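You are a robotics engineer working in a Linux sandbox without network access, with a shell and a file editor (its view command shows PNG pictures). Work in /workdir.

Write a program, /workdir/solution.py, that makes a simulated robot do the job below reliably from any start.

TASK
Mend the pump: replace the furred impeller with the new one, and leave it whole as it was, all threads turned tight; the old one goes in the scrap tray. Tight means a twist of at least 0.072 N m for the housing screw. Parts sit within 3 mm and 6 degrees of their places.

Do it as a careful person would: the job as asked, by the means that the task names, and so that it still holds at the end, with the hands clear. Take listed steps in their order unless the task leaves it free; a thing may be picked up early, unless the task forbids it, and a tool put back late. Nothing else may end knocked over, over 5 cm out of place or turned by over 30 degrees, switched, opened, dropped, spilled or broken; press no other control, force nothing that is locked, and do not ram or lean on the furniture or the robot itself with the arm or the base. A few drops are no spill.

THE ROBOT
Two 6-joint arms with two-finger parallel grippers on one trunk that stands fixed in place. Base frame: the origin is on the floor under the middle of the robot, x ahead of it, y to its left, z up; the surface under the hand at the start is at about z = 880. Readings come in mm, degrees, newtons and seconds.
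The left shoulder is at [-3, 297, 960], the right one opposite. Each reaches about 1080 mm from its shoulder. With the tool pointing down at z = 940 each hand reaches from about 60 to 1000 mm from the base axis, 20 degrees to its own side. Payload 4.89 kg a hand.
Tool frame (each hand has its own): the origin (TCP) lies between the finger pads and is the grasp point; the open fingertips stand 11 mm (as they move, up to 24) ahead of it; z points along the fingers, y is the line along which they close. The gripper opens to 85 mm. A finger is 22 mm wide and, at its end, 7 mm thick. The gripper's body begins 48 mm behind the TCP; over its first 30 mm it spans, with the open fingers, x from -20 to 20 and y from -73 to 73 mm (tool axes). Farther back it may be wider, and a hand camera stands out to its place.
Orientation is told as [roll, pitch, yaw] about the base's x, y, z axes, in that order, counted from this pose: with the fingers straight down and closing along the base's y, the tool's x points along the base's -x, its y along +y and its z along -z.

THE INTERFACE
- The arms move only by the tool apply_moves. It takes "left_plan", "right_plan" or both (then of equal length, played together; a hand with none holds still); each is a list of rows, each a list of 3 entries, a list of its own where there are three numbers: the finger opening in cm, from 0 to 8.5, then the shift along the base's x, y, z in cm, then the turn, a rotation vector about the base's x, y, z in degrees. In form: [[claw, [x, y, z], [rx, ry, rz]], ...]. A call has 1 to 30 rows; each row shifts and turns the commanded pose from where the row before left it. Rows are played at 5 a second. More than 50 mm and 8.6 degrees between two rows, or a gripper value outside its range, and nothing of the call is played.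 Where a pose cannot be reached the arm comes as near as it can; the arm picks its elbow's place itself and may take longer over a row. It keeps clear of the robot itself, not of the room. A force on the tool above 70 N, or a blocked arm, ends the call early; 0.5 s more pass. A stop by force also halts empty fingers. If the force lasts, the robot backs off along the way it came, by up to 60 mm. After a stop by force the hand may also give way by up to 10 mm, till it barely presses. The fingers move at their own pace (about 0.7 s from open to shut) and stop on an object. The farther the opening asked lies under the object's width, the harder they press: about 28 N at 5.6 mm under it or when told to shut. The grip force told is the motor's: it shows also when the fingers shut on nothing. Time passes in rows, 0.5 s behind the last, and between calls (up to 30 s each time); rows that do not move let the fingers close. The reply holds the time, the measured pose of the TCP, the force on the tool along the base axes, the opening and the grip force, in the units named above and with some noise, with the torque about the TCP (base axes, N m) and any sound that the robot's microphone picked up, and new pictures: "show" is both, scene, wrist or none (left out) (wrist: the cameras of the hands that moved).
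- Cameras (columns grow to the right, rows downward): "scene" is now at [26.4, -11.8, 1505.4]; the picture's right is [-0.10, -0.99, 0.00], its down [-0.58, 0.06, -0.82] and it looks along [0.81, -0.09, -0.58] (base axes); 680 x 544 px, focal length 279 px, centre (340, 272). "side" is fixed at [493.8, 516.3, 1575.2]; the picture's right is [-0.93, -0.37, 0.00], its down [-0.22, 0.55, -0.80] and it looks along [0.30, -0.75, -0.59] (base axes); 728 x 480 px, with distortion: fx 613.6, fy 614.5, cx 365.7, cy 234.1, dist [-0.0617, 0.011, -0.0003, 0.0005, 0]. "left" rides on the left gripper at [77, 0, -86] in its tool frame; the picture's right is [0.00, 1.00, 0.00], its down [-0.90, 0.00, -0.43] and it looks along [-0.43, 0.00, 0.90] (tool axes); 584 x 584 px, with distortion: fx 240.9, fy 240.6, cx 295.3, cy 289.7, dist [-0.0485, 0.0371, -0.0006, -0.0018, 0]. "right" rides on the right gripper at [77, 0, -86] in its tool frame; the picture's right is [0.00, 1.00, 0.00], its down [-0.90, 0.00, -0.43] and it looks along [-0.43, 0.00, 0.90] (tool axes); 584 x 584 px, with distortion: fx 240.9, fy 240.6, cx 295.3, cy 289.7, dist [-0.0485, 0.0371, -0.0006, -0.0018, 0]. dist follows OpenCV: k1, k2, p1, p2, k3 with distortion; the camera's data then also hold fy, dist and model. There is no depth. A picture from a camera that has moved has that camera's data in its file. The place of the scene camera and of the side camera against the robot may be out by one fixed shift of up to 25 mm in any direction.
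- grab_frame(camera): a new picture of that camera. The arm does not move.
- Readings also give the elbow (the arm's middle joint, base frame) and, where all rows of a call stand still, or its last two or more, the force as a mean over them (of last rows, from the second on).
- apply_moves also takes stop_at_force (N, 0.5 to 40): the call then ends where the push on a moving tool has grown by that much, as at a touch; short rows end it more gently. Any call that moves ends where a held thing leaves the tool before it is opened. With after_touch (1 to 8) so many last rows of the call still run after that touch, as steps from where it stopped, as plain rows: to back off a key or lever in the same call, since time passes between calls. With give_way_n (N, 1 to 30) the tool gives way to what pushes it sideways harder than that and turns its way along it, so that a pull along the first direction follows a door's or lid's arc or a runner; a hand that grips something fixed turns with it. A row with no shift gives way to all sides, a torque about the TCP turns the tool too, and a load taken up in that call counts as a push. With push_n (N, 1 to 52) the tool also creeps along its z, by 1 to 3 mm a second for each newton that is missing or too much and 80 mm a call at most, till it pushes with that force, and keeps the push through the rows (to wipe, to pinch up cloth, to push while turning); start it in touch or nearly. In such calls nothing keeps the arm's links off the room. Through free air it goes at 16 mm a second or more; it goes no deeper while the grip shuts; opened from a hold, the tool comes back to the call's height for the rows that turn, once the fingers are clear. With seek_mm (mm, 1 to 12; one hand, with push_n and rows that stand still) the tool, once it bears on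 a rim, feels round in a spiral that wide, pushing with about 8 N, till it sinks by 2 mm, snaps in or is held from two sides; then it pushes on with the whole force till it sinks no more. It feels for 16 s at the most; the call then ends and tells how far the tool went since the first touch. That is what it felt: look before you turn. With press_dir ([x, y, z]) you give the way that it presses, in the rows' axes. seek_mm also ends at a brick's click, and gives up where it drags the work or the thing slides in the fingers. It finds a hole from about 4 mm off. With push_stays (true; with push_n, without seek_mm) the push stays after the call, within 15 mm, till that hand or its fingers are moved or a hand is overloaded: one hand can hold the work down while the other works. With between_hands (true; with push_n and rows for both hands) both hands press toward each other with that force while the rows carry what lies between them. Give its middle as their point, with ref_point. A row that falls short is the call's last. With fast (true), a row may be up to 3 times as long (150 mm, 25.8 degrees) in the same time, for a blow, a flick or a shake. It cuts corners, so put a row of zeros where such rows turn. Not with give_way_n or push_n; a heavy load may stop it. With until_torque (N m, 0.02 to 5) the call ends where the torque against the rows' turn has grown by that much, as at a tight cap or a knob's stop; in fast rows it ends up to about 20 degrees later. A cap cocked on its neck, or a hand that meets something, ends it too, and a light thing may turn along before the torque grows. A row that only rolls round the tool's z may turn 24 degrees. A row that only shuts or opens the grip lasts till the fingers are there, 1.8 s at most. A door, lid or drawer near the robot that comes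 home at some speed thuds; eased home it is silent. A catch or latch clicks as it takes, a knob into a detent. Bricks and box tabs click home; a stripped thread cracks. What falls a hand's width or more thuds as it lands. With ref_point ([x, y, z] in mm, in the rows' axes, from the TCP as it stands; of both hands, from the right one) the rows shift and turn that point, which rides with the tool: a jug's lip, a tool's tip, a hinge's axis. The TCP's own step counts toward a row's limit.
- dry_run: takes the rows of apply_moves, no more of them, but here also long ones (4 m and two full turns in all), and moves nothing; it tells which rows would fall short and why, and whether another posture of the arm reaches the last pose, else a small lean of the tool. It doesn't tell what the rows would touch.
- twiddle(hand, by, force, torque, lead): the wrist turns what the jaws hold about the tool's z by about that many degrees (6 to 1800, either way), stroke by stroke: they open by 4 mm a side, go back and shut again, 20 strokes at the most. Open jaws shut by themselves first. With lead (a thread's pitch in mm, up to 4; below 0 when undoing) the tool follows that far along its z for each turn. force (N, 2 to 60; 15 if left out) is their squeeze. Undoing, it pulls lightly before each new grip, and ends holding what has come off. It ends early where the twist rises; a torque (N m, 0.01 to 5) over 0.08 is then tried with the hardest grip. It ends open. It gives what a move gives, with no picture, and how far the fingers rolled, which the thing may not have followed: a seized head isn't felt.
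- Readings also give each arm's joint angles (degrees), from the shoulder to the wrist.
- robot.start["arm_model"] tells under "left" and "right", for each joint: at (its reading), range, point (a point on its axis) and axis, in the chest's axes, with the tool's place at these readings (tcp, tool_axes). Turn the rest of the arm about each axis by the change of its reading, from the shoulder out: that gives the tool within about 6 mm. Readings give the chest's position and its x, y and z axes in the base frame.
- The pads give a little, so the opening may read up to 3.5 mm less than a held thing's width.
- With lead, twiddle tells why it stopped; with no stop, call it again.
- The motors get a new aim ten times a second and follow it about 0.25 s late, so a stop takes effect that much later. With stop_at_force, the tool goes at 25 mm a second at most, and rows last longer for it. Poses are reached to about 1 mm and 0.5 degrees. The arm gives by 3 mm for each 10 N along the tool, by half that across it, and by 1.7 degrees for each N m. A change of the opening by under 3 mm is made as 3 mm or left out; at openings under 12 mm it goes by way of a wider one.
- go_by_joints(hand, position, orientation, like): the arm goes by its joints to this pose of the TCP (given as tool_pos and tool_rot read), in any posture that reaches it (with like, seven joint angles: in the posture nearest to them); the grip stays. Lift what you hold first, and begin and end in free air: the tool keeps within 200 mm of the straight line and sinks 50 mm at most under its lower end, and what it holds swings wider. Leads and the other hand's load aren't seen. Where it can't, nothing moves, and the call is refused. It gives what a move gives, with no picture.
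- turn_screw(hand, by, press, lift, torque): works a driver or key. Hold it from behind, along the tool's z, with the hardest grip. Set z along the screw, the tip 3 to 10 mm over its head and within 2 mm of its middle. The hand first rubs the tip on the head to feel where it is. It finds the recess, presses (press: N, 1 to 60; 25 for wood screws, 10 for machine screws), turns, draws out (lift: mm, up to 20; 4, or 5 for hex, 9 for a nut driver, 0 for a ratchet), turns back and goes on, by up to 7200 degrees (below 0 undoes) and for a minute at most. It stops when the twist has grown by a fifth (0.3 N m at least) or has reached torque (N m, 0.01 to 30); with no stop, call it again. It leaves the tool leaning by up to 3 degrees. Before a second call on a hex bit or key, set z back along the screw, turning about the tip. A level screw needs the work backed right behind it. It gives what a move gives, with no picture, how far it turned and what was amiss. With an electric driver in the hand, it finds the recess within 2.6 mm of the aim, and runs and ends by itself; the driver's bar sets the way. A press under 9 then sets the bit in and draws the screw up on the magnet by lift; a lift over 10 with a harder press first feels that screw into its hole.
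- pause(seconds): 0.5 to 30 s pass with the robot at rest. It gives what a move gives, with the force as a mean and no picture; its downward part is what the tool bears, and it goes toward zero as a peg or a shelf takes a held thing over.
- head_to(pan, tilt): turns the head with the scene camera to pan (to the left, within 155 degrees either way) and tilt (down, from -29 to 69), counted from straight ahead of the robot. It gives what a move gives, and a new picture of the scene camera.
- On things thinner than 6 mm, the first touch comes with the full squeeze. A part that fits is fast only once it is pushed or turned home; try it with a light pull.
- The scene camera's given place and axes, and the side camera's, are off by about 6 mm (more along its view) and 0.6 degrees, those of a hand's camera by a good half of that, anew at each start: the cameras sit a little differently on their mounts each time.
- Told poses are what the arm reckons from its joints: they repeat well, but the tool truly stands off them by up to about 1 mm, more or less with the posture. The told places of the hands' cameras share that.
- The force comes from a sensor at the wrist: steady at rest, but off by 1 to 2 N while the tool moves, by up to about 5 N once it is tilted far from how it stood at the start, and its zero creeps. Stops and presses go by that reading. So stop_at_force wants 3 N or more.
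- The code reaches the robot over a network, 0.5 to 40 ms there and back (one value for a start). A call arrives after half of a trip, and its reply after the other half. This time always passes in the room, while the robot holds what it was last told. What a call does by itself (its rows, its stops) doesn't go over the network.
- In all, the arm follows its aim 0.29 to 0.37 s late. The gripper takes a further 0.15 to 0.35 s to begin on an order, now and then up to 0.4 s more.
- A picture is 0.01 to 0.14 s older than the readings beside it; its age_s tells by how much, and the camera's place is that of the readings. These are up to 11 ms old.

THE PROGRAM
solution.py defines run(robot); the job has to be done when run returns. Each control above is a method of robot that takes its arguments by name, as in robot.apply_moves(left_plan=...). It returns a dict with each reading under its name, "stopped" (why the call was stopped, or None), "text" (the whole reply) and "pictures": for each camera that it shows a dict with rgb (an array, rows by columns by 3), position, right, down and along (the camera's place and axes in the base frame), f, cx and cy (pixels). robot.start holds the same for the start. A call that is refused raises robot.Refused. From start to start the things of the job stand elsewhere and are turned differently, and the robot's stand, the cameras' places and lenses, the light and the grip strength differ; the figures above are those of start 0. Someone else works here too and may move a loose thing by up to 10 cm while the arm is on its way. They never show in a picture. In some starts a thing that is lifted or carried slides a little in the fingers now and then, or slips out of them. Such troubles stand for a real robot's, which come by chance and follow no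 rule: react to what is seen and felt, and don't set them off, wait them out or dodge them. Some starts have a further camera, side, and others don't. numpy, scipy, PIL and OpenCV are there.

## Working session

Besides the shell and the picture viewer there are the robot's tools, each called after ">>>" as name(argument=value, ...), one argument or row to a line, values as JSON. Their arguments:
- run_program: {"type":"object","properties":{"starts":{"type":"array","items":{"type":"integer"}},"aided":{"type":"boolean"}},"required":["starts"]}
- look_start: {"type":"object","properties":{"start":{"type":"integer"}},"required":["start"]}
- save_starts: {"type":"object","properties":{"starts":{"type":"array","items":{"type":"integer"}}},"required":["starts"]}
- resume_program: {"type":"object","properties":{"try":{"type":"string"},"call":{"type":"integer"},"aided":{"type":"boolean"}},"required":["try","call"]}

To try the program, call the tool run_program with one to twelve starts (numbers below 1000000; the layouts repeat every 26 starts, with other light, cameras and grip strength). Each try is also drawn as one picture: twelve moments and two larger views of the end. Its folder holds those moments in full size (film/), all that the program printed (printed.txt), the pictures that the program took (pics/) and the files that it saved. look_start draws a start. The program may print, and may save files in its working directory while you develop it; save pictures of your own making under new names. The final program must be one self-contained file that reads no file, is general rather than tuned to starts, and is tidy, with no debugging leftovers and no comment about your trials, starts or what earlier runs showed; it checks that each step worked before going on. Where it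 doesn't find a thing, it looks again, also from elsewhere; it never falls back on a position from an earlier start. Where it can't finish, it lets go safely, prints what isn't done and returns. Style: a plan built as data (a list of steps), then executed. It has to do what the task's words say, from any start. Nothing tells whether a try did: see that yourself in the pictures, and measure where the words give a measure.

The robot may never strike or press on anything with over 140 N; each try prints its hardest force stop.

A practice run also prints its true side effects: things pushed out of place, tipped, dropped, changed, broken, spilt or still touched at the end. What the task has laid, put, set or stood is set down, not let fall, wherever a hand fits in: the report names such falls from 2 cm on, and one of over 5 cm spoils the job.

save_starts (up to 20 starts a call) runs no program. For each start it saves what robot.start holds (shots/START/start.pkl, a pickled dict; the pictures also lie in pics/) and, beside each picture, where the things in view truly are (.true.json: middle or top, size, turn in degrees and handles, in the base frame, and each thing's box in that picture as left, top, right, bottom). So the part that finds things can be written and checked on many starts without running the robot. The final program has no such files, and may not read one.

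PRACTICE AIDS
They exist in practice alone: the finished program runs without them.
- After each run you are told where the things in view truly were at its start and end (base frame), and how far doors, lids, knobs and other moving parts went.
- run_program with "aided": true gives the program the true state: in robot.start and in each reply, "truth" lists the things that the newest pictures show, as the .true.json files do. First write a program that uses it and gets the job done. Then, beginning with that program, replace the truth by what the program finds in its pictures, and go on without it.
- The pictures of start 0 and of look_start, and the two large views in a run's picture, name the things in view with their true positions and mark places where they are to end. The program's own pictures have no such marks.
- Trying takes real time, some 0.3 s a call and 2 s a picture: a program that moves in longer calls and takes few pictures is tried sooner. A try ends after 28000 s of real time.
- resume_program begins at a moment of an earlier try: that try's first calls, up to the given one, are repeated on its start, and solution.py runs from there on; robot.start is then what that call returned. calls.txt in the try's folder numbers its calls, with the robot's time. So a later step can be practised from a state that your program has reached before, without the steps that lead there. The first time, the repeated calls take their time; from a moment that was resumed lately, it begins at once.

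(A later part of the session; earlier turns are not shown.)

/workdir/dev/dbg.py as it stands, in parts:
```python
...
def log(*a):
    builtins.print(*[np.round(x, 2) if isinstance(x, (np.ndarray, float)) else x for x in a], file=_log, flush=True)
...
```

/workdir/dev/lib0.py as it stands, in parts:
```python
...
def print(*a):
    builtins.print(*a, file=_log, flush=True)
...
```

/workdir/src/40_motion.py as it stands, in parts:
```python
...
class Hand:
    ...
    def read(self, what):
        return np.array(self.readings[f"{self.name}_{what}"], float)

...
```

```bash
cd /workdir && for s in 312 313 315 316 317 318 319 320 321 323 324 325; do echo "=== $s"; grep -v "^  stroke\|^      ease\|^      fit\|^  pic\|in hand\|^      pump" runs/046_start$s/log.txt | awk '/^MOUNT 0/{p=1} p' | grep "^MOUNT\|^CYCLE\|SCREWS\|Trouble\|Error\|Bumped\|Slid\|PULL\|inserted\|Refused" | cut -c1-110 | tr '\n' '|' | sed 's/SCREWS amiss \[\] empty \[\]/ok/g; s/<run_path>\.//g; s/MOUNT /M/g' ; echo; done
```

```text
=== 312
M0 t 313.9|ok|M1 t 427.0|    raise (StillScrewed if part is self.housing else Trouble)(f"the {part.name} does not come free")|ok|M2 t 458.3|    raise (StillScrewed if part is self.housing else Trouble)(f"the {part.name} does not come free")|ok|M3 t 489.3|    raise (StillScrewed if part is self.housing else Trouble)(f"the {part.name} does not come free")|ok|M4 t 520.8|    raise (StillScrewed if part is self.housing else Trouble)(f"the {part.name} does not come free")|ok|M5 t 552.3|    raise (StillScrewed if part is self.housing else Trouble)(f"the {part.name} does not come free")|ok|CYCLE -1 (-110, 40) 306.14 t 583.2|PULL 8.7|SCREWS amiss [-1] empty [-1]|inserted t 710.9 right [795.9, -185.4, 977.7] [-0.6, 77.9, -90.1] F [0.5, 0.3, -1.1] T [0.15, 0.04, 0.1] op 8.|ok|CYCLE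 1 (-100, 130) 164.14 t 725.6|PULL 8.7|SCREWS amiss [1] empty [1]|    raise (StillScrewed if part is self.housing else Trouble)(f"the {part.name} does not come free")|CYCLE -1 (-120, -60) 106.91 t 817.0|PULL 8.7|SCREWS amiss [1, -1] empty [1, -1]|inserted t 905.2 left [795.2, -55.1, 978.8] [-0.3, 78.1, 90.7] F [1.1, 1.2, 1.6] T [0.17, 0.05, -0.07] op 8.7 |SCREWS amiss [-1] empty [-1]|    raise (StillScrewed if part is self.housing else Trouble)(f"the {part.name} does not come free")|
=== 313
M0 t 298.3|SCREWS amiss [1, -1] empty []|    raise (StillScrewed if part is self.housing else Trouble)(f"the {part.name} does not come free")|M1 t 439.0|ok|M2 t 540.7|SCREWS amiss [1, -1] empty []|    raise (StillScrewed if part is self.housing else Trouble)(f"the {part.name} does not come free")|M3 t 639.6|ok|M4 t 722.4|    raise (StillScrewed if part is self.housing else Trouble)(f"the {part.name} does not come free")|ok|M5 t 755.5|SCREWS amiss [-1] empty []|    raise (StillScrewed if part is self.housing else Trouble)(f"the {part.name} does not come free")|CYCLE 1 (-110, -40) 236.53 t 856.0|PULL 8.8|SCREWS amiss [1, -1] empty [1]|inserted t 942.2 left [797.0, 96.4, 980.8] [-1.5, 77.9, 87.4] F [-6.7, -1.8, 0.4] T [-0.03, -0.33, 1.02] op 8.|ok|CYCLE -1 (-160, 20) 83.75 t 957.3|PULL 8.8|SCREWS amiss [-1] empty [-1]|inserted t 1048.3 right [793.9, -35.8, 977.1] [-0.1, 77.5, -91.0] F [-0.5, 3.4, -0.9] T [-0.1, -0.01, -0.35] o|SCREWS amiss [-1] empty [-1]|    raise (StillScrewed if part is self.housing else Trouble)(f"the {part.name} does not come free")|CYCLE 1 (-100, 130) 97.62 t 1130.6|PULL 8.8|SCREWS amiss [1, -1] empty [1]|inserted t 1218.9 left [795.8, 96.1, 977.3] [0.5, 78.1, 89.2] F [-7.4, -0.5, -2.9] T [0.08, -0.32, 1.0] op 8.8|SCREWS amiss [-1] empty []|    raise (StillScrewed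 if part is self.housing else Trouble)(f"the {part.name} does not come free")|
=== 315
M0 t 302.7|    raise Trouble(f"the {self.load.name} does not go down on its seat")|Trouble: the housing does not go down on its seat|SCREWS amiss [1, -1] empty [1, -1]|    raise Bumped(f"the {self.name} hand was stopped on its way: {stopped}")|Bumped: the left hand was stopped on its way: stopped in row 22 (left hand): the force on the tool |M1 t 524.4|    raise Trouble(f"the {self.load.name} does not go down on its seat")|Trouble: the housing does not go down on its seat|SCREWS amiss [1, -1] empty [1, -1]|    raise Bumped(f"the {self.name} hand was stopped on its way: {stopped}")|Bumped: the left hand was stopped on its way: stopped in row 23 (left hand): the force on the tool |M2 t 703.7|    raise Slid(f"the {load.name} has moved in the fingers")|Slid: the housing has moved in the fingers|SCREWS amiss [1, -1] empty [1, -1]|    raise Bumped(f"the {self.name} hand was stopped on its way: {stopped}")|Bumped: the left hand was stopped on its way: stopped in row 7 (left hand): the force on the tool p|M3 t 734.8|    raise Slid(f"the {load.name} has moved in the fingers")|Slid: the housing has moved in the fingers|SCREWS amiss [1, -1] empty [1, -1]|    raise Bumped(f"the {self.name} hand was stopped on its way: {stopped}")|Bumped: the left hand was stopped on its way: stopped in row 23 (left hand): the force on the tool |M4 t 765.2|    raise Slid(f"the {load.name} has moved in the fingers")|Slid: the housing has moved in the fingers|SCREWS amiss [1, -1] empty []|    raise Slid(f"the {load.name} has moved in the fingers")|Slid: the housing has moved in the fingers|M5 t 787.3|    raise Slid(f"the {load.name} has moved in the fingers")|Slid: the housing has moved in the fingers|SCREWS amiss [1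, -1] empty []|    raise Slid(f"the {load.name} has moved in the fingers")|Slid: the housing has moved in the fingers|CYCLE 1 (-110, -40) 108.14 t 804.5|PULL 30.4|    raise Trouble(f"the {self.name} hand fell short of its goal")|Trouble: the left hand fell short of its goal|CYCLE -1 (-160, 20) 135.75 t 821.6|PULL 0.0|    raise Bumped(f"the {self.name} hand was stopped on its way: {stopped}")|Bumped: the right hand was stopped on its way: stopped in row 6 (right hand): the held thing left t|CYCLE 1 (-120, 60) 21.17 t 845.3|PULL 30.4|    raise Bumped(f"the {self.name} hand was stopped on its way: {stopped}")|Bumped: the left hand was stopped on its way: stopped in row 28 (left hand): the force on the tool |
=== 316
M0 t 325.9|ok|M1 t 442.2|    raise (StillScrewed if part is self.housing else Trouble)(f"the {part.name} does not come free")|SCREWS amiss [-1] empty []|    raise (StillScrewed if part is self.housing else Trouble)(f"the {part.name} does not come free")|M2 t 499.3|SCREWS amiss [-1] empty []|    raise (StillScrewed if part is self.housing else Trouble)(f"the {part.name} does not come free")|M3 t 599.8|SCREWS amiss [-1] empty []|    raise (StillScrewed if part is self.housing else Trouble)(f"the {part.name} does not come free")|M4 t 699.5|    raise (StillScrewed if part is self.housing else Trouble)(f"the {part.name} does not come free")|SCREWS amiss [1, -1] empty []|ok|M5 t 809.1|    raise (StillScrewed if part is self.housing else Trouble)(f"the {part.name} does not come free")|ok|CYCLE -1 (-110, 40) 7.5 t 841.4|PULL 9.0|SCREWS amiss [-1] empty []|    raise Trouble(f"the {self.load.name} does not go down on its seat")|Trouble: the housing does not go down on its seat|CYCLE 1 (-95, 10) 154.39 t 1083.2|PULL 0.0|SCREWS amiss [1, -1] empty [1]|SCREWS amiss [-1] empty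 []|    raise (StillScrewed if part is self.housing else Trouble)(f"the {part.name} does not come free")|CYCLE -1 (-50, -100) 316.75 t 1252.4|PULL 0.0|    raise Bumped(f"the {self.name} hand was stopped on its way: {stopped}")|Bumped: the right hand was stopped on its way: stopped in row 4 (right hand): the held thing left t|
=== 317
M0 t 291.6|ok|M1 t 411.6|    raise (StillScrewed if part is self.housing else Trouble)(f"the {part.name} does not come free")|SCREWS amiss [-1] empty [-1]|    raise (StillScrewed if part is self.housing else Trouble)(f"the {part.name} does not come free")|M2 t 507.6|ok|M3 t 580.9|    raise (StillScrewed if part is self.housing else Trouble)(f"the {part.name} does not come free")|ok|M4 t 615.1|ok|M5 t 692.8|    raise (StillScrewed if part is self.housing else Trouble)(f"the {part.name} does not come free")|SCREWS amiss [-1] empty []|    raise (StillScrewed if part is self.housing else Trouble)(f"the {part.name} does not come free")|CYCLE 1 (-120, 60) 110.03 t 755.3|PULL 8.8|SCREWS amiss [1] empty [1]|inserted t 845.1 left [796.2, 94.8, 979.2] [-0.6, 78.2, 89.3] F [-2.9, 2.3, -0.2] T [0.0, 0.06, 0.06] op 8.8 2|ok|CYCLE -1 (-50, -100) 323.33 t 860.4|PULL 8.8|SCREWS amiss [-1] empty [-1]|SCREWS amiss [-1] empty [-1]|    raise (StillScrewed if part is self.housing else Trouble)(f"the {part.name} does not come free")|CYCLE 1 (-160, -20) 299.36 t 1087.4|PULL 8.8|SCREWS amiss [1, -1] empty [1, -1]|inserted t 1176.6 left [796.6, 96.2, 979.9] [0.3, 78.2, 89.6] F [-0.8, 2.4, 0.6] T [-0.06, 0.04, 0.1] op 8.8 2|SCREWS amiss [-1] empty [-1]|inserted t 1243.2 right [795.3, -36.5, 977.0] [1.1, 77.9, -89.9] F [1.6, 0.4, 2.8] T [-0.53, 0.01, 0.32] op 8.|SCREWS amiss [-1] empty []|ok|
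=== 318
M0 t 313.9|ok|M1 t 435.1|    raise (StillScrewed if part is self.housing else Trouble)(f"the {part.name} does not come free")|ok|M2 t 466.7|    raise (StillScrewed if part is self.housing else Trouble)(f"the {part.name} does not come free")|ok|M3 t 498.9|ok|M4 t 582.5|    raise (StillScrewed if part is self.housing else Trouble)(f"the {part.name} does not come free")|ok|M5 t 613.5|ok|CYCLE -1 (-120, -60) 142.51 t 686.7|PULL 8.8|SCREWS amiss [-1] empty [-1]|inserted t 810.9 right [796.0, -137.1, 977.1] [-1.7, 78.4, -90.7] F [-1.8, 1.1, -2.2] T [-0.1, -0.05, -0.02] o|ok|CYCLE 1 (-95, 10) 19.79 t 825.8|PULL 8.8|ValueError: min() iterable argument is empty|CYCLE -1 (-50, -100) 88.13 t 849.0|PULL 8.8|ValueError: min() iterable argument is empty|
=== 319
M0 t 278.1|ok|M1 t 391.0|    raise (StillScrewed if part is self.housing else Trouble)(f"the {part.name} does not come free")|ok|M2 t 423.4|    raise (StillScrewed if part is self.housing else Trouble)(f"the {part.name} does not come free")|SCREWS amiss [-1] empty []|    raise (StillScrewed if part is self.housing else Trouble)(f"the {part.name} does not come free")|M3 t 481.2|    raise Trouble(f"the {self.load.name} does not go down on its seat")|Trouble: the housing does not go down on its seat|SCREWS amiss [1, -1] empty [1, -1]|    raise Bumped(f"the {self.name} hand was stopped on its way: {stopped}")|Bumped: the left hand was stopped on its way: stopped in row 23 (left hand): the force on the tool |M4 t 690.4|    raise Slid(f"the {load.name} has moved in the fingers")|Slid: the housing has moved in the fingers|SCREWS amiss [1, -1] empty [1, -1]|    raise Bumped(f"the {self.name} hand was stopped on its way: {stopped}")|Bumped: the left hand was stopped on its way: stopped in row 17 (left hand): the force on the tool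 |M5 t 721.8|    raise Slid(f"the {load.name} has moved in the fingers")|Slid: the housing has moved in the fingers|SCREWS amiss [1, -1] empty []|    raise Slid(f"the {load.name} has moved in the fingers")|Slid: the housing has moved in the fingers|CYCLE 1 (-110, -40) 139.95 t 742.2|PULL 30.4|    raise Trouble(f"the {self.name} hand fell short of its goal")|Trouble: the left hand fell short of its goal|CYCLE -1 (-100, -130) 243.03 t 769.1|PULL 0.0|    raise Bumped(f"the {self.name} hand was stopped on its way: {stopped}")|Bumped: the right hand was stopped on its way: stopped in row 7 (right hand): the held thing left t|CYCLE 1 (-160, -20) 296.41 t 791.5|PULL 30.4|    raise Trouble(f"the {self.name} hand fell short of its goal")|Trouble: the left hand fell short of its goal|
=== 320
M0 t 324.0|ok|M1 t 427.7|    raise (StillScrewed if part is self.housing else Trouble)(f"the {part.name} does not come free")|ok|M2 t 461.0|    raise (StillScrewed if part is self.housing else Trouble)(f"the {part.name} does not come free")|ok|M3 t 494.1|    raise (StillScrewed if part is self.housing else Trouble)(f"the {part.name} does not come free")|ok|M4 t 524.8|    raise (StillScrewed if part is self.housing else Trouble)(f"the {part.name} does not come free")|SCREWS amiss [-1] empty [-1]|SCREWS amiss [-1] empty [-1]|    raise (StillScrewed if part is self.housing else Trouble)(f"the {part.name} does not come free")|M5 t 784.4|SCREWS amiss [-1] empty [-1]|    raise (StillScrewed if part is self.housing else Trouble)(f"the {part.name} does not come free")|CYCLE -1 (-100, -130) 337.73 t 927.6|PULL 0.0|SCREWS amiss [-1] empty [-1]|SCREWS amiss [-1] empty [-1]|    raise (StillScrewed if part is self.housing else Trouble)(f"the {part.name} does not come free")|CYCLE 1 (-95, 10) 296.15 t 1169.9|PULL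 8.8|ValueError: min() iterable argument is empty|CYCLE -1 (-160, 20) 67.61 t 1193.2|PULL 0.0|SCREWS amiss [1, -1] empty [1, -1]|    raise Trouble(f"the {self.load.name} does not go down on its seat")|Trouble: the housing does not go down on its seat|
=== 321
M0 t 410.6|ok|M1 t 517.8|    raise (StillScrewed if part is self.housing else Trouble)(f"the {part.name} does not come free")|SCREWS amiss [-1] empty [-1]|ok|M2 t 699.0|    raise (StillScrewed if part is self.housing else Trouble)(f"the {part.name} does not come free")|ok|M3 t 736.0|    raise (StillScrewed if part is self.housing else Trouble)(f"the {part.name} does not come free")|ok|M4 t 767.3|    raise (StillScrewed if part is self.housing else Trouble)(f"the {part.name} does not come free")|SCREWS amiss [-1] empty [-1]|    raise (StillScrewed if part is self.housing else Trouble)(f"the {part.name} does not come free")|M5 t 844.2|    raise Trouble(f"the {self.load.name} does not go down on its seat")|Trouble: the housing does not go down on its seat|SCREWS amiss [1, -1] empty [1]|    raise Trouble(f"the {lost.name} has slipped out of the {self.name} hand")|Trouble: the housing has slipped out of the right hand|CYCLE -1 (-95, -10) 64.86 t 1017.5|PULL 0.0|SCREWS amiss [1, -1] empty [1, -1]|    raise Trouble(f"the {thing.name} is no longer where it was seen")|Trouble: the housing is no longer where it was seen|CYCLE 1 (-120, 60) 157.14 t 1209.6|PULL 0.0|SCREWS amiss [1, -1] empty [-1]|    raise Trouble(f"the {thing.name} is not to be found")|Trouble: the housing is not to be found|CYCLE -1 (-50, -100) 56.87 t 1440.1|PULL 0.0|ValueError: min() iterable argument is empty|
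=== 323
M0 t 326.8|ok|M1 t 427.1|    raise (StillScrewed if part is self.housing else Trouble)(f"the {part.name} does not come free")|ok|M2 t 459.3|ok|M3 t 533.6|    raise (StillScrewed if part is self.housing else Trouble)(f"the {part.name} does not come free")|ok|M4 t 563.0|    raise (StillScrewed if part is self.housing else Trouble)(f"the {part.name} does not come free")|ok|M5 t 594.7|ok|CYCLE -1 (-120, -60) 208.93 t 668.4|PULL 8.7|SCREWS amiss [-1] empty [-1]|inserted t 794.2 right [846.8, -185.2, 980.8] [0.3, 78.0, -88.2] F [3.1, -2.2, 2.0] T [-0.24, 0.07, 0.66] op 8|ok|CYCLE 1 (-160, -20) 190.68 t 809.2|PULL 8.7|SCREWS amiss [1] empty [1]|inserted t 903.9 left [843.8, -51.4, 979.3] [1.2, 78.1, 92.6] F [2.8, -0.2, 2.0] T [0.26, 0.04, -0.23] op 8.7 |ok|CYCLE -1 (-100, -130) 349.06 t 919.8|PULL 8.7|SCREWS amiss [-1] empty []|    raise (StillScrewed if part is self.housing else Trouble)(f"the {part.name} does not come free")|
=== 324
M0 t 320.5|SCREWS amiss [-1] empty [-1]|    raise (StillScrewed if part is self.housing else Trouble)(f"the {part.name} does not come free")|M1 t 513.4|    raise (StillScrewed if part is self.housing else Trouble)(f"the {part.name} does not come free")|ok|M2 t 545.5|    raise (StillScrewed if part is self.housing else Trouble)(f"the {part.name} does not come free")|ok|M3 t 575.7|    raise (StillScrewed if part is self.housing else Trouble)(f"the {part.name} does not come free")|ok|M4 t 606.1|    raise (StillScrewed if part is self.housing else Trouble)(f"the {part.name} does not come free")|ok|M5 t 636.5|    raise (StillScrewed if part is self.housing else Trouble)(f"the {part.name} does not come free")|SCREWS amiss [1] empty [1]|ok|CYCLE -1 (-95, -10) 264.61 t 789.1|PULL 8.8|ValueError: min() iterable argument is empty|CYCLE 1 (-110, -40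) 267.33 t 816.4|PULL 8.8|SCREWS amiss [1, -1] empty [1, -1]|inserted t 911.5 left [795.7, -53.7, 978.0] [0.9, 78.0, 91.1] F [4.8, -2.7, 4.8] T [0.85, 0.04, -0.63] op 8.8 |SCREWS amiss [-1] empty [-1]|    raise (StillScrewed if part is self.housing else Trouble)(f"the {part.name} does not come free")|CYCLE -1 (-120, -60) 77.26 t 987.9|PULL 0.0|SCREWS amiss [-1] empty [-1]|    raise (StillScrewed if part is self.housing else Trouble)(f"the {part.name} does not come free")|
=== 325
M0 t 295.3|SCREWS amiss [1, -1] empty []|    raise (StillScrewed if part is self.housing else Trouble)(f"the {part.name} does not come free")|M1 t 447.1|    raise (StillScrewed if part is self.housing else Trouble)(f"the {part.name} does not come free")|SCREWS amiss [-1] empty []|SCREWS amiss [1, -1] empty []|    raise (StillScrewed if part is self.housing else Trouble)(f"the {part.name} does not come free")|M2 t 575.3|    raise (StillScrewed if part is self.housing else Trouble)(f"the {part.name} does not come free")|SCREWS amiss [1] empty []|ok|M3 t 677.3|    raise (StillScrewed if part is self.housing else Trouble)(f"the {part.name} does not come free")|SCREWS amiss [1] empty []|SCREWS amiss [1] empty []|    raise (StillScrewed if part is self.housing else Trouble)(f"the {part.name} does not come free")|M4 t 808.8|SCREWS amiss [1] empty []|    raise (StillScrewed if part is self.housing else Trouble)(f"the {part.name} does not come free")|M5 t 904.9|    raise (StillScrewed if part is self.housing else Trouble)(f"the {part.name} does not come free")|SCREWS amiss [1] empty []|SCREWS amiss [1, -1] empty []|    raise (StillScrewed if part is self.housing else Trouble)(f"the {part.name} does not come free")|CYCLE 1 (-110, -40) 181.27 t 1073.6|PULL 8.7|SCREWS amiss [1] empty []|SCREWS amiss [1] empty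 [1]|inserted t 1243.9 left [796.2, 46.2, 976.8] [0.5, 77.9, 89.8] F [-0.9, 0.4, 0.3] T [0.28, -0.08, 0.09] op 8.7 |SCREWS amiss [1, -1] empty []|    raise (StillScrewed if part is self.housing else Trouble)(f"the {part.name} does not come free")|CYCLE -1 (-120, -60) 159.06 t 1284.3|PULL 8.7|SCREWS amiss [1, -1] empty [-1]|inserted t 1372.4 right [796.0, -87.1, 978.6] [0.3, 78.0, -90.1] F [-1.7, -0.6, 1.8] T [-0.27, -0.07, -0.2] op|SCREWS amiss [1, -1] empty []|    raise (StillScrewed if part is self.housing else Trouble)(f"the {part.name} does not come free")|CYCLE 1 (-50, 100) 306.49 t 1418.7|PULL 8.7|SCREWS amiss [1] empty [1]|inserted t 1508.5 left [796.6, 46.4, 978.2] [-0.7, 78.2, 88.9] F [-1.2, -0.1, 2.3] T [0.26, -0.07, 0.12] op 8.|SCREWS amiss [1] empty []|    raise (StillScrewed if part is self.housing else Trouble)(f"the {part.name} does not come free")|
```

```bash
cd /workdir && cat > dev/t73.py <<'EOF'
import re,sys,glob,ast
for d in sorted(glob.glob('/workdir/runs/046_start*')):
    L=open(d+'/log.txt').read().split('\n'); tag='';pic=0; print('==',d[-3:])
    for i,l in enumerate(L):
        if l.startswith(('MOUNT','CYCLE')): tag=l[:8]
        if l.startswith('  pic'): pic=l.split()[1]
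        if l.startswith('SCREWS'):
            T=[]
            for m in L[i+1:i+3]:
                g=re.match(r'    T housing screw (\[.*?\]) (\S+) (\S+)',m)
                if g: T.append((tuple(int(v) for v in ast.literal_eval(g[1])),g[3]))
            bad=any(t[1]!='0' or t[0][2]!=962 for t in T)
            if bad or 'amiss []' not in l: print('  ',tag,'pic',pic,l[7:],T)
EOF
python3 dev/t73.py | cut -c1-150
```

```text
== 312
   CYCLE -1 pic 65 amiss [-1] empty [-1] [((795, -72, 962), '0'), ((685, -68, 883), '78')]
   CYCLE 1  pic 73 amiss [1] empty [1] [((708, 7, 883), '78'), ((795, -168, 962), '0')]
   CYCLE -1 pic 84 amiss [1, -1] empty [1, -1] [((708, 7, 883), '78'), ((678, -190, 883), '78')]
   CYCLE -1 pic 90 amiss [-1] empty [-1] [((708, 7, 883), '78'), ((795, -72, 962), '0')]
== 313
   MOUNT 0  pic 39 amiss [1, -1] empty [] [((795, 77, 962), '0'), ((795, -19, 962), '0')]
   MOUNT 2  pic 55 amiss [1, -1] empty [] [((796, 78, 962), '0'), ((795, -18, 962), '0')]
   MOUNT 5  pic 75 amiss [-1] empty [] [((796, 78, 962), '0'), ((795, -18, 962), '0')]
   CYCLE 1  pic 79 amiss [1, -1] empty [1] [((696, -5, 883), '78'), ((795, -18, 962), '0')]
   CYCLE -1 pic 87 amiss [-1] empty [-1] [((796, 77, 962), '0'), ((635, 38, 883), '78')]
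   CYCLE -1 pic 93 amiss [-1] empty [-1] [((795, 77, 962), '0'), ((794, -19, 962), '0')]
   CYCLE 1  pic 108 amiss [1, -1] empty [1] [((699, 149, 883), '78'), ((795, -18, 962), '0')]
   CYCLE 1  pic 113 amiss [-1] empty [] [((795, 78, 962), '0'), ((795, -18, 962), '0')]
== 315
   MOUNT 0  pic 37 amiss [1, -1] empty [1, -1] [((706, 102, 1043), '1'), ((801, 119, 1044), '1')]
   MOUNT 1  pic 41 amiss [1, -1] empty [1, -1] [((704, 106, 1046), '1'), ((801, 110, 1045), '1')]
   MOUNT 2  pic 46 amiss [1, -1] empty [1, -1] [((704, 101, 1046), '7'), ((800, 103, 1042), '7')]
   MOUNT 3  pic 53 amiss [1, -1] empty [1, -1] [((704, 103, 1044), '3'), ((800, 107, 1042), '3')]
   MOUNT 4  pic 59 amiss [1, -1] empty [] [((694, 65, 1069), '42'), ((786, 66, 1044), '42')]
   MOUNT 5  pic 63 amiss [1, -1] empty [] [((694, 66, 1069), '42'), ((787, 66, 1044), '42')]
== 316
   MOUNT 1  pic 44 amiss [-1] empty [] [((845, -72, 962), '0'), ((845, -168, 962), '0')]
   MOUNT 2  pic 53 amiss [-1] empty [] [((845, -73, 962), '0'), ((845, -169, 962), '0')]
   MOUNT 3  pic 62 amiss [-1] empty [] [((845, -73, 962), '0'), ((846, -169, 962), '0')]
   MOUNT 4  pic 68 amiss [1, -1] empty [] [((845, -73, 962), '0'), ((846, -169, 962), '0')]
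   CYCLE -1 pic 84 amiss [-1] empty [] [((845, -72, 962), '0'), ((734, -91, 883), '78')]
   CYCLE 1  pic 89 amiss [1, -1] empty [1] [((770, -86, 1042), '4'), ((734, -91, 883), '78')]
   CYCLE 1  pic 104 amiss [-1] empty [] [((845, -72, 962), '0'), ((734, -91, 883), '78')]
== 317
   MOUNT 1  pic 43 amiss [-1] empty [-1] [((795, 78, 962), '0'), ((795, -18, 962), '0')]
   MOUNT 5  pic 76 amiss [-1] empty [] [((796, 78, 962), '0'), ((795, -18, 962), '0')]
   CYCLE 1  pic 80 amiss [1] empty [1] [((678, 79, 883), '78'), ((795, -18, 962), '0')]
   CYCLE -1 pic 87 amiss [-1] empty [-1] [((796, 78, 962), '0'), ((744, -59, 893), '78')]
   CYCLE -1 pic 104 amiss [-1] empty [-1] [((796, 78, 962), '0'), ((744, -59, 893), '78')]
   CYCLE 1  pic 119 amiss [1, -1] empty [1, -1] [((630, 20, 883), '78'), ((744, -59, 893), '78')]
   CYCLE 1  pic 125 amiss [-1] empty [-1] [((796, 78, 962), '0'), ((744, -59, 893), '78')]
   CYCLE 1  pic 130 amiss [-1] empty [] [((796, 78, 962), '0'), ((795, -18, 962), '0')]
== 318
   CYCLE -1 pic 71 amiss [-1] empty [-1] [((795, -23, 962), '0'), ((685, -137, 883), '78')]
== 319
   MOUNT 2  pic 47 amiss [-1] empty [] [((746, 127, 962), '0'), ((741, 29, 964), '4')]
   MOUNT 3  pic 54 amiss [1, -1] empty [1, -1] [((707, 100, 1044), '1'), ((806, 114, 1047), '1')]
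   MOUNT 4  pic 59 amiss [1, -1] empty [1, -1] [((704, 100, 1046), '5'), ((802, 106, 1044), '5')]
   MOUNT 5  pic 65 amiss [1, -1] empty [] [((694, 75, 1052), '41'), ((788, 53, 1047), '41')]
== 320
   MOUNT 4  pic 56 amiss [-1] empty [-1] [((795, -22, 962), '0'), ((796, -118, 962), '0')]
   MOUNT 4  pic 75 amiss [-1] empty [-1] [((795, -22, 962), '0'), ((831, -161, 893), '78')]
   MOUNT 5  pic 96 amiss [-1] empty [-1] [((795, -22, 962), '0'), ((831, -161, 893), '78')]
   CYCLE -1 pic 111 amiss [-1] empty [-1] [((795, -22, 962), '0'), ((831, -161, 893), '78')]
   CYCLE -1 pic 131 amiss [-1] empty [-1] [((795, -22, 962), '0'), ((831, -161, 893), '78')]
   CYCLE -1 pic 147 amiss [1, -1] empty [1, -1] [((791, -27, 897), '78'), ((831, -161, 893), '78')]
== 321
   MOUNT 1  pic 48 amiss [-1] empty [-1] [((795, 28, 962), '0'), ((795, -68, 962), '0')]
   MOUNT 4  pic 79 amiss [-1] empty [-1] [((795, 27, 962), '0'), ((795, -69, 962), '0')]
   MOUNT 5  pic 93 amiss [1, -1] empty [1] [((726, 14, 1042), '5'), ((799, -50, 1045), '5')]
   CYCLE -1 pic 95 amiss [1, -1] empty [1, -1] [((-97, 492, 3), '78')]
   CYCLE 1  pic 116 amiss [1, -1] empty [-1] [((-97, 492, 3), '78')]
== 323
   CYCLE -1 pic 71 amiss [-1] empty [-1] [((845, -72, 962), '0'), ((734, -174, 883), '78')]
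   CYCLE 1  pic 78 amiss [1] empty [1] [((696, -137, 883), '78'), ((846, -168, 962), '0')]
   CYCLE -1 pic 86 amiss [-1] empty [] [((845, -72, 962), '0'), ((735, -247, 883), '78')]
== 324
   MOUNT 0  pic 40 amiss [-1] empty [-1] [((795, -72, 962), '0'), ((795, -168, 962), '0')]
   MOUNT 5  pic 73 amiss [1] empty [1] [((795, -72, 962), '0'), ((796, -168, 962), '0')]
   CYCLE 1  pic 91 amiss [1, -1] empty [1, -1] [((683, -149, 883), '78'), ((796, -184, 910), '0')]
   CYCLE 1  pic 97 amiss [-1] empty [-1] [((795, -72, 962), '0'), ((796, -184, 910), '0')]
   CYCLE -1 pic 111 amiss [-1] empty [-1] [((795, -72, 962), '0'), ((796, -184, 910), '0')]
== 325
   MOUNT 0  pic 39 amiss [1, -1] empty [] [((796, 27, 962), '0'), ((796, -69, 962), '0')]
   MOUNT 1  pic 45 amiss [-1] empty [] [((796, 28, 962), '0'), ((796, -68, 962), '0')]
   MOUNT 1  pic 52 amiss [1, -1] empty [] [((796, 28, 962), '0'), ((796, -68, 962), '0')]
   MOUNT 2  pic 58 amiss [1] empty [] [((796, 28, 962), '0'), ((796, -68, 962), '0')]
   MOUNT 3  pic 69 amiss [1] empty [] [((796, 28, 962), '0'), ((796, -68, 962), '0')]
   MOUNT 3  pic 76 amiss [1] empty [] [((796, 28, 962), '0'), ((796, -68, 962), '0')]
   MOUNT 4  pic 85 amiss [1] empty [] [((796, 28, 962), '0'), ((796, -68, 962), '0')]
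   MOUNT 5  pic 91 amiss [1] empty [] [((796, 28, 962), '0'), ((796, -68, 962), '0')]
   MOUNT 5  pic 98 amiss [1, -1] empty [] [((796, 28, 962), '0'), ((795, -68, 962), '0')]
   CYCLE 1  pic 102 amiss [1] empty [] [((696, -59, 883), '78'), ((796, -69, 962), '0')]
   CYCLE 1  pic 109 amiss [1] empty [1] [((696, -59, 883), '78'), ((795, -68, 962), '0')]
   CYCLE 1  pic 115 amiss [1, -1] empty [] [((796, 28, 962), '0'), ((795, -68, 962), '0')]
   CYCLE -1 pic 119 amiss [1, -1] empty [-1] [((796, 28, 962), '0'), ((685, -82, 883), '78')]
   CYCLE -1 pic 124 amiss [1, -1] empty [] [((796, 28, 962), '0'), ((796, -68, 962), '0')]
   CYCLE 1  pic 128 amiss [1] empty [1] [((746, 68, 893), '78'), ((796, -68, 962), '0')]
   CYCLE 1  pic 133 amiss [1] empty [] [((796, 28, 962), '0'), ((796, -68, 962), '0')]
```

```bash
cd /workdir && awk '/^MOUNT 0/{p=1} /^MOUNT 2/{p=0} p' runs/046_start312/log.txt | cut -c1-190 | head -70; echo; awk '/^MOUNT 0/{p=1} /^MOUNT 1/{p=0} p' runs/046_start315/log.txt | cut -c1-150 | head -120
```

```text
MOUNT 0 t 313.9
  pic 33 right
      in hand screwdriver jump 0.97 [-0.97  0.   -0.02] [ 0.23 -0.    0.01] -0.01 pad 0.02 0.52
closing -0.22
grip t 333.9 left [775.1, 19.1, 1038.8] [2.2, -44.8, -92.4] F [1.3, 0.6, 2.1] T [0.14, 0.07, 0.02] op 27.3 28.5 J 67.3 -80.5 
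taken [-85.65   0.     4.76] [118.84  -0.     5.7 ]
  pic 34 right
      fit housing [ 795.63 -120.08  957.15] -0.1 0.2 share 0.86 colour 1.0
grip for housing 0 0 8.0
  pic 35 right
      fit housing [ 795.65 -120.01  956.97] -0.1 0.3 share 0.75 colour 1.0
      fit housing [ 795.6  -119.97  956.51] 0.1 0.0 share 0.76 colour 1.0
    T pump housing [786.0, -120.0, 998.0] -90.0 0 [956.0, 1040.0]
    T housing screw [795.0, -72.0, 962.0] 166.0 0 [954.0, 970.0]
    T housing screw [796.0, -168.0, 962.0] 159.0 0 [954.0, 970.0]
grip t 355.5 right [796.2, -120.3, 1041.3] [0.3, 0.2, 22.1] F [-0.7, 0.6, 0.2] T [-0.04, -0.11, 0.03] op 30.7 28.8 J 44.3 -9.8 
  pic 36 right
      in hand housing jump 0.4 [-0.1   0.   -0.06] [-0.13 -0.   -0.06] 0.21 pad 0.24 0.77
    T pump housing [787.0, -121.0, 1064.0] -90.0 1 [1021.0, 1106.0]
    T housing screw [795.0, -73.0, 1022.0] 166.0 1 [1014.0, 1030.0]
    T housing screw [796.0, -168.0, 1023.0] 159.0 1 [1015.0, 1031.0]
      reckoned [ 795.87 -120.69 1021.91]
      ease 0 [ 0.07 -0.05 13.3 ] [ 0.1  0.1 -0.4] [-0.01  0.02  0.  ]
      ease 0 [ 0.17  0.05 12.6 ] [0.3 0.1 0. ] [ 0.    0.04 -0.01]
      ease 0 [ 0.27 -0.05 11.4 ] [ 0.   0.2 -0.6] [-0.01  0.01  0.  ]
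      ease 0 [ 0.27 -0.05 11.4 ] [ 0.3  0.3 -0.6] [-0.03  0.05  0.  ]
      ease 0 [ 0.07  0.15 10.8 ] [-0.8  0.5  1.6] [-0.08  0.08 -0.03]
      ease 0 [ 0.07  0.15 10.8 ] [-1.1  0.6  1.8] [-0.07  0.03 -0.04]
      ease 1 [-0.53  0.35 13.4 ] [ 0.  -0.1  0. ] [ 0.02 -0.02  0.01]
      ease 1 [-0.53  0.25 12.8 ] [ 0.  -0.2  0. ] [ 0.04 -0.03  0.01]
      ease 1 [-0.53  0.25 11.1 ] [-0.2 -0.1 -0.5] [ 0.03 -0.05  0.01]
      ease 1 [-0.53  0.25 11.1 ] [ 0.4 -0.5 -0.5] [0.08 0.03 0.01]
      ease 1 [-0.43  0.25 10.  ] [ 0.2  0.  -0.3] [0.02 0.   0.03]
      ease 1 [-0.53  0.25 10.  ] [ 0.   0.1 -0.3] [ 0.   -0.03  0.03]
      ease 1 [-0.33  0.35  8.6 ] [ 0.2 -0.4  0.1] [0.05 0.02 0.02]
      ease 1 [-0.33  0.35  8.6 ] [ 0.5 -0.3 -0.3] [0.04 0.04 0.02]
      ease 1 [-0.23  0.25  7.2 ] [-0.1  0.  -0.2] [ 0.02 -0.02  0.02]
      ease 1 [-0.23  0.25  7.2 ] [ 0.  -0.1 -0.3] [0.03 0.01 0.02]
      ease 1 [-0.43  0.25  6.  ] [-0.5 -0.4  0.1] [ 0.06 -0.06  0.03]
      ease 1 [-0.43  0.25  4.6 ] [-0.6 -1.2 -3.7] [ 0.09 -0.04  0.  ]
      ease 1 [-0.53  0.15  4.6 ] [-0.7  0.2 -0.2] [-0.01 -0.01  0.  ]
      ease 1 [-0.53  0.05  4.5 ] [-0.5  0.   0.1] [-0.02  0.02  0.  ]
      ease 1 [-0.43 -0.05  3.  ] [-0.5  0.1  0.3] [-0.02 -0.05  0.02]
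   STOP right 405.2 stopped in row 5 (right hand): the force on the tool changed by as much as was asked; the commanded pose now lies on the row's line, as far along as t
put t 405.2 right [795.9, -119.6, 1041.2] [0.0, 0.3, 22.1] F [-0.3, 0.1, 0.0] T [-0.08, -0.07, -0.01] op 30.7 28.4 J 44.1 -9.6 stopped in row 5 (right hand): the force on the tool changed by
      left [-0.77  0.1  -0.1 ]
  pic 37 right
  pic 38 right
      fit housing [ 795.89 -119.66  956.15] 0.6 0.2 share 0.86 colour 1.0
SEAT housing [-0.24  0.26 -0.36] 0.5 0.24 0.86
    T pump housing [786.0, -120.0, 998.0] -89.0 0 [956.0, 1040.0]
    T housing screw [795.0, -72.0, 962.0] 167.0 0 [954.0, 970.0]
    T housing screw [795.0, -168.0, 962.0] 159.0 0 [954.0, 970.0]
  pic 39 right
  pic 40 right
SCREWS amiss [] empty []
    T housing screw [795.0, -72.0, 962.0] 167.0 0 [954.0, 970.0]
    T housing screw [795.0, -168.0, 962.0] 159.0 0 [954.0, 970.0]
MOUNT 1 t 427.0
  pic 41 right
      fit housing [ 796.08 -120.05  956.89] 0.6 0.3 share 0.86 colour 1.0
grip for housing 0 0 8.0
  pic 42 right
      fit housing [ 796.05 -119.78  956.64] 0.6 0.3 share 0.75 colour 1.0
      fit housing [ 795.92 -119.81  956.51] 0.7 0.0 share 0.72 colour 1.0
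    T pump housing [786.0, -120.0, 998.0] -89.0 0 [956.0, 1040.0]
    T housing screw [795.0, -72.0, 962.0] 167.0 0 [954.0, 970.0]
    T housing screw [795.0, -168.0, 962.0] 159.0 0 [954.0, 970.0]
grip t 439.8 right [795.5, -119.3, 1040.9] [0.3, 0.1, 22.1] F [-0.9, 0.1, -0.3] T [0.02, -0.09, -0.01] op 30.7 29.2 J 44.6 -9.6 
   STOP right 441.1 stopped in row 4 (right hand): the force on the tool changed by as much as was asked; the commanded pose now lies on the row's line, as far along as t

MOUNT 0 t 302.7
  pic 31 left
      in hand screwdriver jump 0.31 [-0.31  0.    0.  ] [0.24 0.   0.01] -0.0 pad 1.56 0.58
closing 179.86
grip t 322.8 right [725.8, -60.1, 1038.0] [-0.1, -45.5, 89.9] F [0.2, -0.5, 1.6] T [-0.13, 0.13, 0.14] op 27.4 43.9 J 80.1 -83.3 
taken [-86.4    0.     5.94] [118.1   -0.     5.23]
roll 0.04
   STOP right 335.4 stopped in row 9 (right hand): the force on the tool changed by as much as was asked; the commanded pose now lies on the row's lin
  pic 32 right
      fit screwdriver [804.07   4.49 907.54] 0.7 93.4 share 0.86 colour 1.0
  pic 33 left
      fit housing [745.26  79.32 955.6 ] 0.1 0.2 share 0.85 colour 1.0
grip for housing 0 0 8.0
  pic 34 left
      fit housing [745.31  79.64 955.92] 0.1 0.1 share 0.84 colour 1.0
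      fit housing [745.29  79.65 955.64] 0.1 0.0 share 0.84 colour 1.0
    T pump housing [736.0, 80.0, 998.0] -90.0 0 [956.0, 1040.0]
    T housing screw [745.0, 128.0, 962.0] 138.0 0 [954.0, 970.0]
    T housing screw [745.0, 32.0, 962.0] 132.0 0 [954.0, 970.0]
grip t 357.5 left [745.4, 79.7, 1040.4] [-0.2, 0.4, -26.7] F [-0.4, 0.5, -0.4] T [0.09, -0.05, 0.03] op 31.5 42.4 J 53.3 -10.4 
  pic 35 left
      in hand housing jump 0.8 [-0.    0.   -0.05] [-0.2   0.   -0.05] -0.5 pad -0.14 0.82
    T pump housing [736.0, 80.0, 1063.0] -91.0 0 [1021.0, 1105.0]
    T housing screw [746.0, 127.0, 1022.0] 137.0 0 [1014.0, 1030.0]
    T housing screw [745.0, 32.0, 1022.0] 132.0 0 [1014.0, 1030.0]
      reckoned [ 744.76   79.17 1020.54]
      ease 0 [ 0.77  0.46 12.5 ] [-0.1  0.1  0. ] [-0.02 -0.04 -0.01]
      ease 0 [ 0.77  0.46 12.6 ] [0.1 0.  0. ] [ 0.01 -0.01 -0.01]
      ease 0 [ 0.67  0.46 11.1 ] [-0.3  0.3 -0.1] [-0.05 -0.07  0.  ]
      ease 0 [ 0.67  0.46 11.  ] [-0.2  0.4 -0.2] [-0.06 -0.04  0.  ]
      ease 0 [ 0.27  0.16 10.6 ] [-1.  -0.3  3. ] [0.03 0.01 0.04]
      ease 1 [ 0.07  0.16 13.1 ] [-0.5  0.2  0.1] [-0.02 -0.07 -0.01]
      ease 1 [ 0.27  0.16 12.5 ] [-0.4  0.2  0.1] [-0.03 -0.04  0.  ]
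      ease 1 [ 0.17  0.06 11.8 ] [-0.5  0.4 -0.2] [-0.06 -0.07  0.  ]
      ease 1 [ 0.27  0.06 11.2 ] [0.  0.2 0.3] [-0.04  0.01  0.  ]
      ease 1 [ 0.07 -0.04 10.8 ] [-1.3 -0.3  2.8] [ 0.03 -0.1   0.06]
      ease 2 [ 0.47 -0.34 12.8 ] [ 0.  -0.1  0.1] [0.02 0.   0.01]
      ease 2 [ 0.37 -0.34 12.2 ] [ 0.  -0.4  0.2] [0.06 0.   0.  ]
      ease 2 [ 0.77 -0.44 11.5 ] [ 0.2 -0.4  0.2] [0.06 0.03 0.  ]
      ease 2 [ 0.77 -0.34 11.3 ] [-0.1 -0.1  0.5] [0.05 0.   0.01]
      ease 2 [ 0.57 -0.24 11.  ] [-0.9 -0.6  2.4] [0.18 0.01 0.05]
      ease 3 [ 0.27  0.26 12.9 ] [ 0.1  0.2 -0.3] [-0.02  0.01  0.01]
      ease 3 [ 0.47  0.26 12.2 ] [ 0.4  0.4 -0.2] [-0.06  0.05  0.  ]
      ease 3 [ 0.27  0.46 11.2 ] [-0.7  0.6  1. ] [0.01 0.   0.05]
      ease 3 [ 0.27  0.56 11.2 ] [-0.7  0.5  1.1] [0.02 0.05 0.06]
      ease 3 [-0.03  0.36 10.9 ] [-0.7  0.1  3.2] [-0.02 -0.09  0.09]
      ease 4 [-0.83  0.06 13.3 ] [-0.1  0.2  0. ] [-0.02 -0.01  0.  ]
      ease 4 [-0.73  0.26 12.8 ] [-0.3  0.1  0. ] [-0.01 -0.04 -0.01]
      ease 4 [-0.73 -0.04 12.2 ] [ 0.1 -0.2  0. ] [ 0.03 -0.03  0.01]
      ease 4 [-0.53  0.16 11.3 ] [ 0.7 -0.1  1. ] [ 0.01 -0.07  0.04]
      ease 4 [-0.53  0.16 11.3 ] [ 1.1 -0.1  0.9] [ 0.   -0.04  0.04]
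      ease 4 [-0.43  0.16 10.8 ] [ 0.6 -0.2  2. ] [ 0.   -0.06  0.08]
      ease 5 [ 0.67 -0.74 13.7 ] [-0.1  0.2  0.2] [-0.03 -0.01  0.  ]
      ease 5 [ 0.87 -0.84 12.4 ] [-0.3  0.5  0.2] [-0.06 -0.03  0.01]
      ease 5 [ 0.87 -0.84 12.1 ] [-0.1  0.3  0.1] [-0.02  0.    0.  ]
      ease 5 [ 0.87 -0.84 11.9 ] [-0.1  0.4  0.2] [-0.03  0.    0.01]
      ease 5 [ 0.67 -1.14 11.6 ] [-0.5  0.5  3.5] [ 0.   -0.07  0.02]
      ease 6 [ 0.07  0.86 13.  ] [-0.1  0.   0.4] [-0.01 -0.01  0.  ]
      ease 6 [ 0.07  0.86 12.1 ] [0.  0.2 0. ] [-0.03 -0.01  0.  ]
      ease 6 [ 0.17  0.86 11.4 ] [-0.3  0.1  0.1] [-0.02 -0.04  0.  ]
      ease 6 [ 0.07  0.86 11.1 ] [-0.4  0.3  0.6] [-0.02 -0.01  0.01]
      ease 6 [-0.13  0.56 11.  ] [-1.4  0.1  3.3] [ 0.03 -0.08  0.06]
      ease 7 [-0.73 -1.14 12.9 ] [-0.4  0.1  0.1] [-0.01 -0.05  0.  ]
      ease 7 [-0.63 -0.94 12.  ] [-0.5  0.1 -0.2] [-0.01 -0.06  0.  ]
      ease 7 [-0.83 -1.14 11.8 ] [-0.9 -0.7  2.8] [ 0.11 -0.12  0.01]
      ease 8 [ 0.67  0.16 13.4 ] [-0.1 -0.1 -0.1] [ 0.01 -0.01  0.  ]
      ease 8 [ 0.77  0.06 12.6 ] [-0.4 -0.3  0. ] [ 0.04 -0.04  0.  ]
      ease 8 [ 0.77  0.06 12.1 ] [-0.3 -0.2  0. ] [ 0.04 -0.04  0.01]
      ease 8 [ 0.57  0.06 11.8 ] [-1.2 -0.9  3. ] [ 0.14 -0.15  0.  ]
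      ease 9 [-0.23  0.76 12.1 ] [0.2 0.2 0.1] [-0.02  0.05  0.01]
      ease 9 [-0.23  0.76 12.1 ] [-0.4  0.3  0.1] [-0.04 -0.04  0.01]
      ease 9 [-0.23  0.86 11.  ] [0.  0.2 0.1] [-0.02 -0.02  0.  ]
      ease 9 [-0.23  0.86 11.  ] [ 0.1  0.  -0.2] [0.01 0.   0.  ]
      ease 9 [-0.83  0.86 10.5 ] [1.  0.8 2.2] [-0.07 -0.16  0.1 ]
      ease 10 [ 0.47 -1.34 12.3 ] [ 0.   0.1 -0.3] [0.   0.01 0.01]
      ease 10 [ 0.47 -1.44 12.1 ] [-0.1  0.3 -0.2] [-0.03  0.    0.01]
      ease 10 [ 0.47 -1.44 11.9 ] [-0.1  0.1  0.4] [-0.01  0.    0.  ]
      ease 10 [ 0.37 -1.44 11.8 ] [-0.4  0.1  2.7] [ 0.03 -0.08 -0.02]
      ease 11 [ 0.47  0.76 12.9 ] [0.4 0.1 0.2] [-0.03  0.05  0.  ]
      ease 11 [ 0.47  0.46 12.1 ] [0.  0.3 0.1] [-0.05 -0.01  0.01]
      ease 11 [ 0.47  0.46 11.9 ] [-0.1  0.4  0.8] [-0.05 -0.03  0.  ]
      ease 11 [ 0.37  0.26 11.8 ] [-0.7 -0.7  3.5] [ 0.09 -0.09  0.  ]
EXC Traceback (most recent call last):
  File "solution.py", line 2025, in run
    try: action()
         ~~~~~~^^
  File "solution.py", line 2024, in <lambda>
    for action in (lambda: job.mount(job.housing), job.stand_screws):
                           ~~~~~~~~~^^^^^^^^^^^^^
  File "solution.py", line 1730, in mount
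    self.put(self.pump, seat=True)
    ~~~~~~~~^^^^^^^^^^^^^^^^^^^^^^
  File "solution.py", line 1662, in put
    hand.ease_down(down, OVER_PINS, ROUND_RING, 0.4)
    ~~~~~~~~~~~~~~^^^^^^^^^^^^^^^^^^^^^^^^^^^^^^^^^^
  File "solution.py", line 895, in ease_down
    raise Trouble(f"the {self.load.name} does not go down on its seat")
<run_path>.Trouble: the housing does not go down on its seat

  pic 36 left
  pic 37 left
SCREWS amiss [1, -1] empty [1, -1]
    T housing screw [706.0, 102.0, 1043.0] -122.0 1 [1035.0, 1051.0]
    T housing screw [801.0, 119.0, 1044.0] -128.0 1 [1036.0, 1052.0]
  pic 38 left
      speck 0 [855.28  67.27 894.44] -117.83 0.49
      speck -10.0 [860.43  63.05 884.46] -121.71 0.51
   STOP left 520.9 stopped in row 22 (left hand): the force on the tool passed its limit at 89 N (the readings are from after the stop); the commanded
EXC Traceback (most recent call last):
  File "solution.py", line 2025, in run
    try: action()
         ~~~~~~^^
  File "solution.py", line 1829, in stand_screws
    if not (empty and self.fetch_screw(empty[0])):
                      ~~~~~~~~~~~~~~~~^^^^^^^^^^
  File "solution.py", line 1801, in fetch_screw
    tool = self.find_screw(hand)
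  File "solution.py", line 1774, in find_screw
    for screw in filter(None, (self.close_in(hand, guess) for guess in guesses)):
                 ~~~~~~^^^^^^^^^^^^^^^^^^^^^^^^^^^^^^^^^^^^^^^^^^^^^^^^^^^^^^^^^
```

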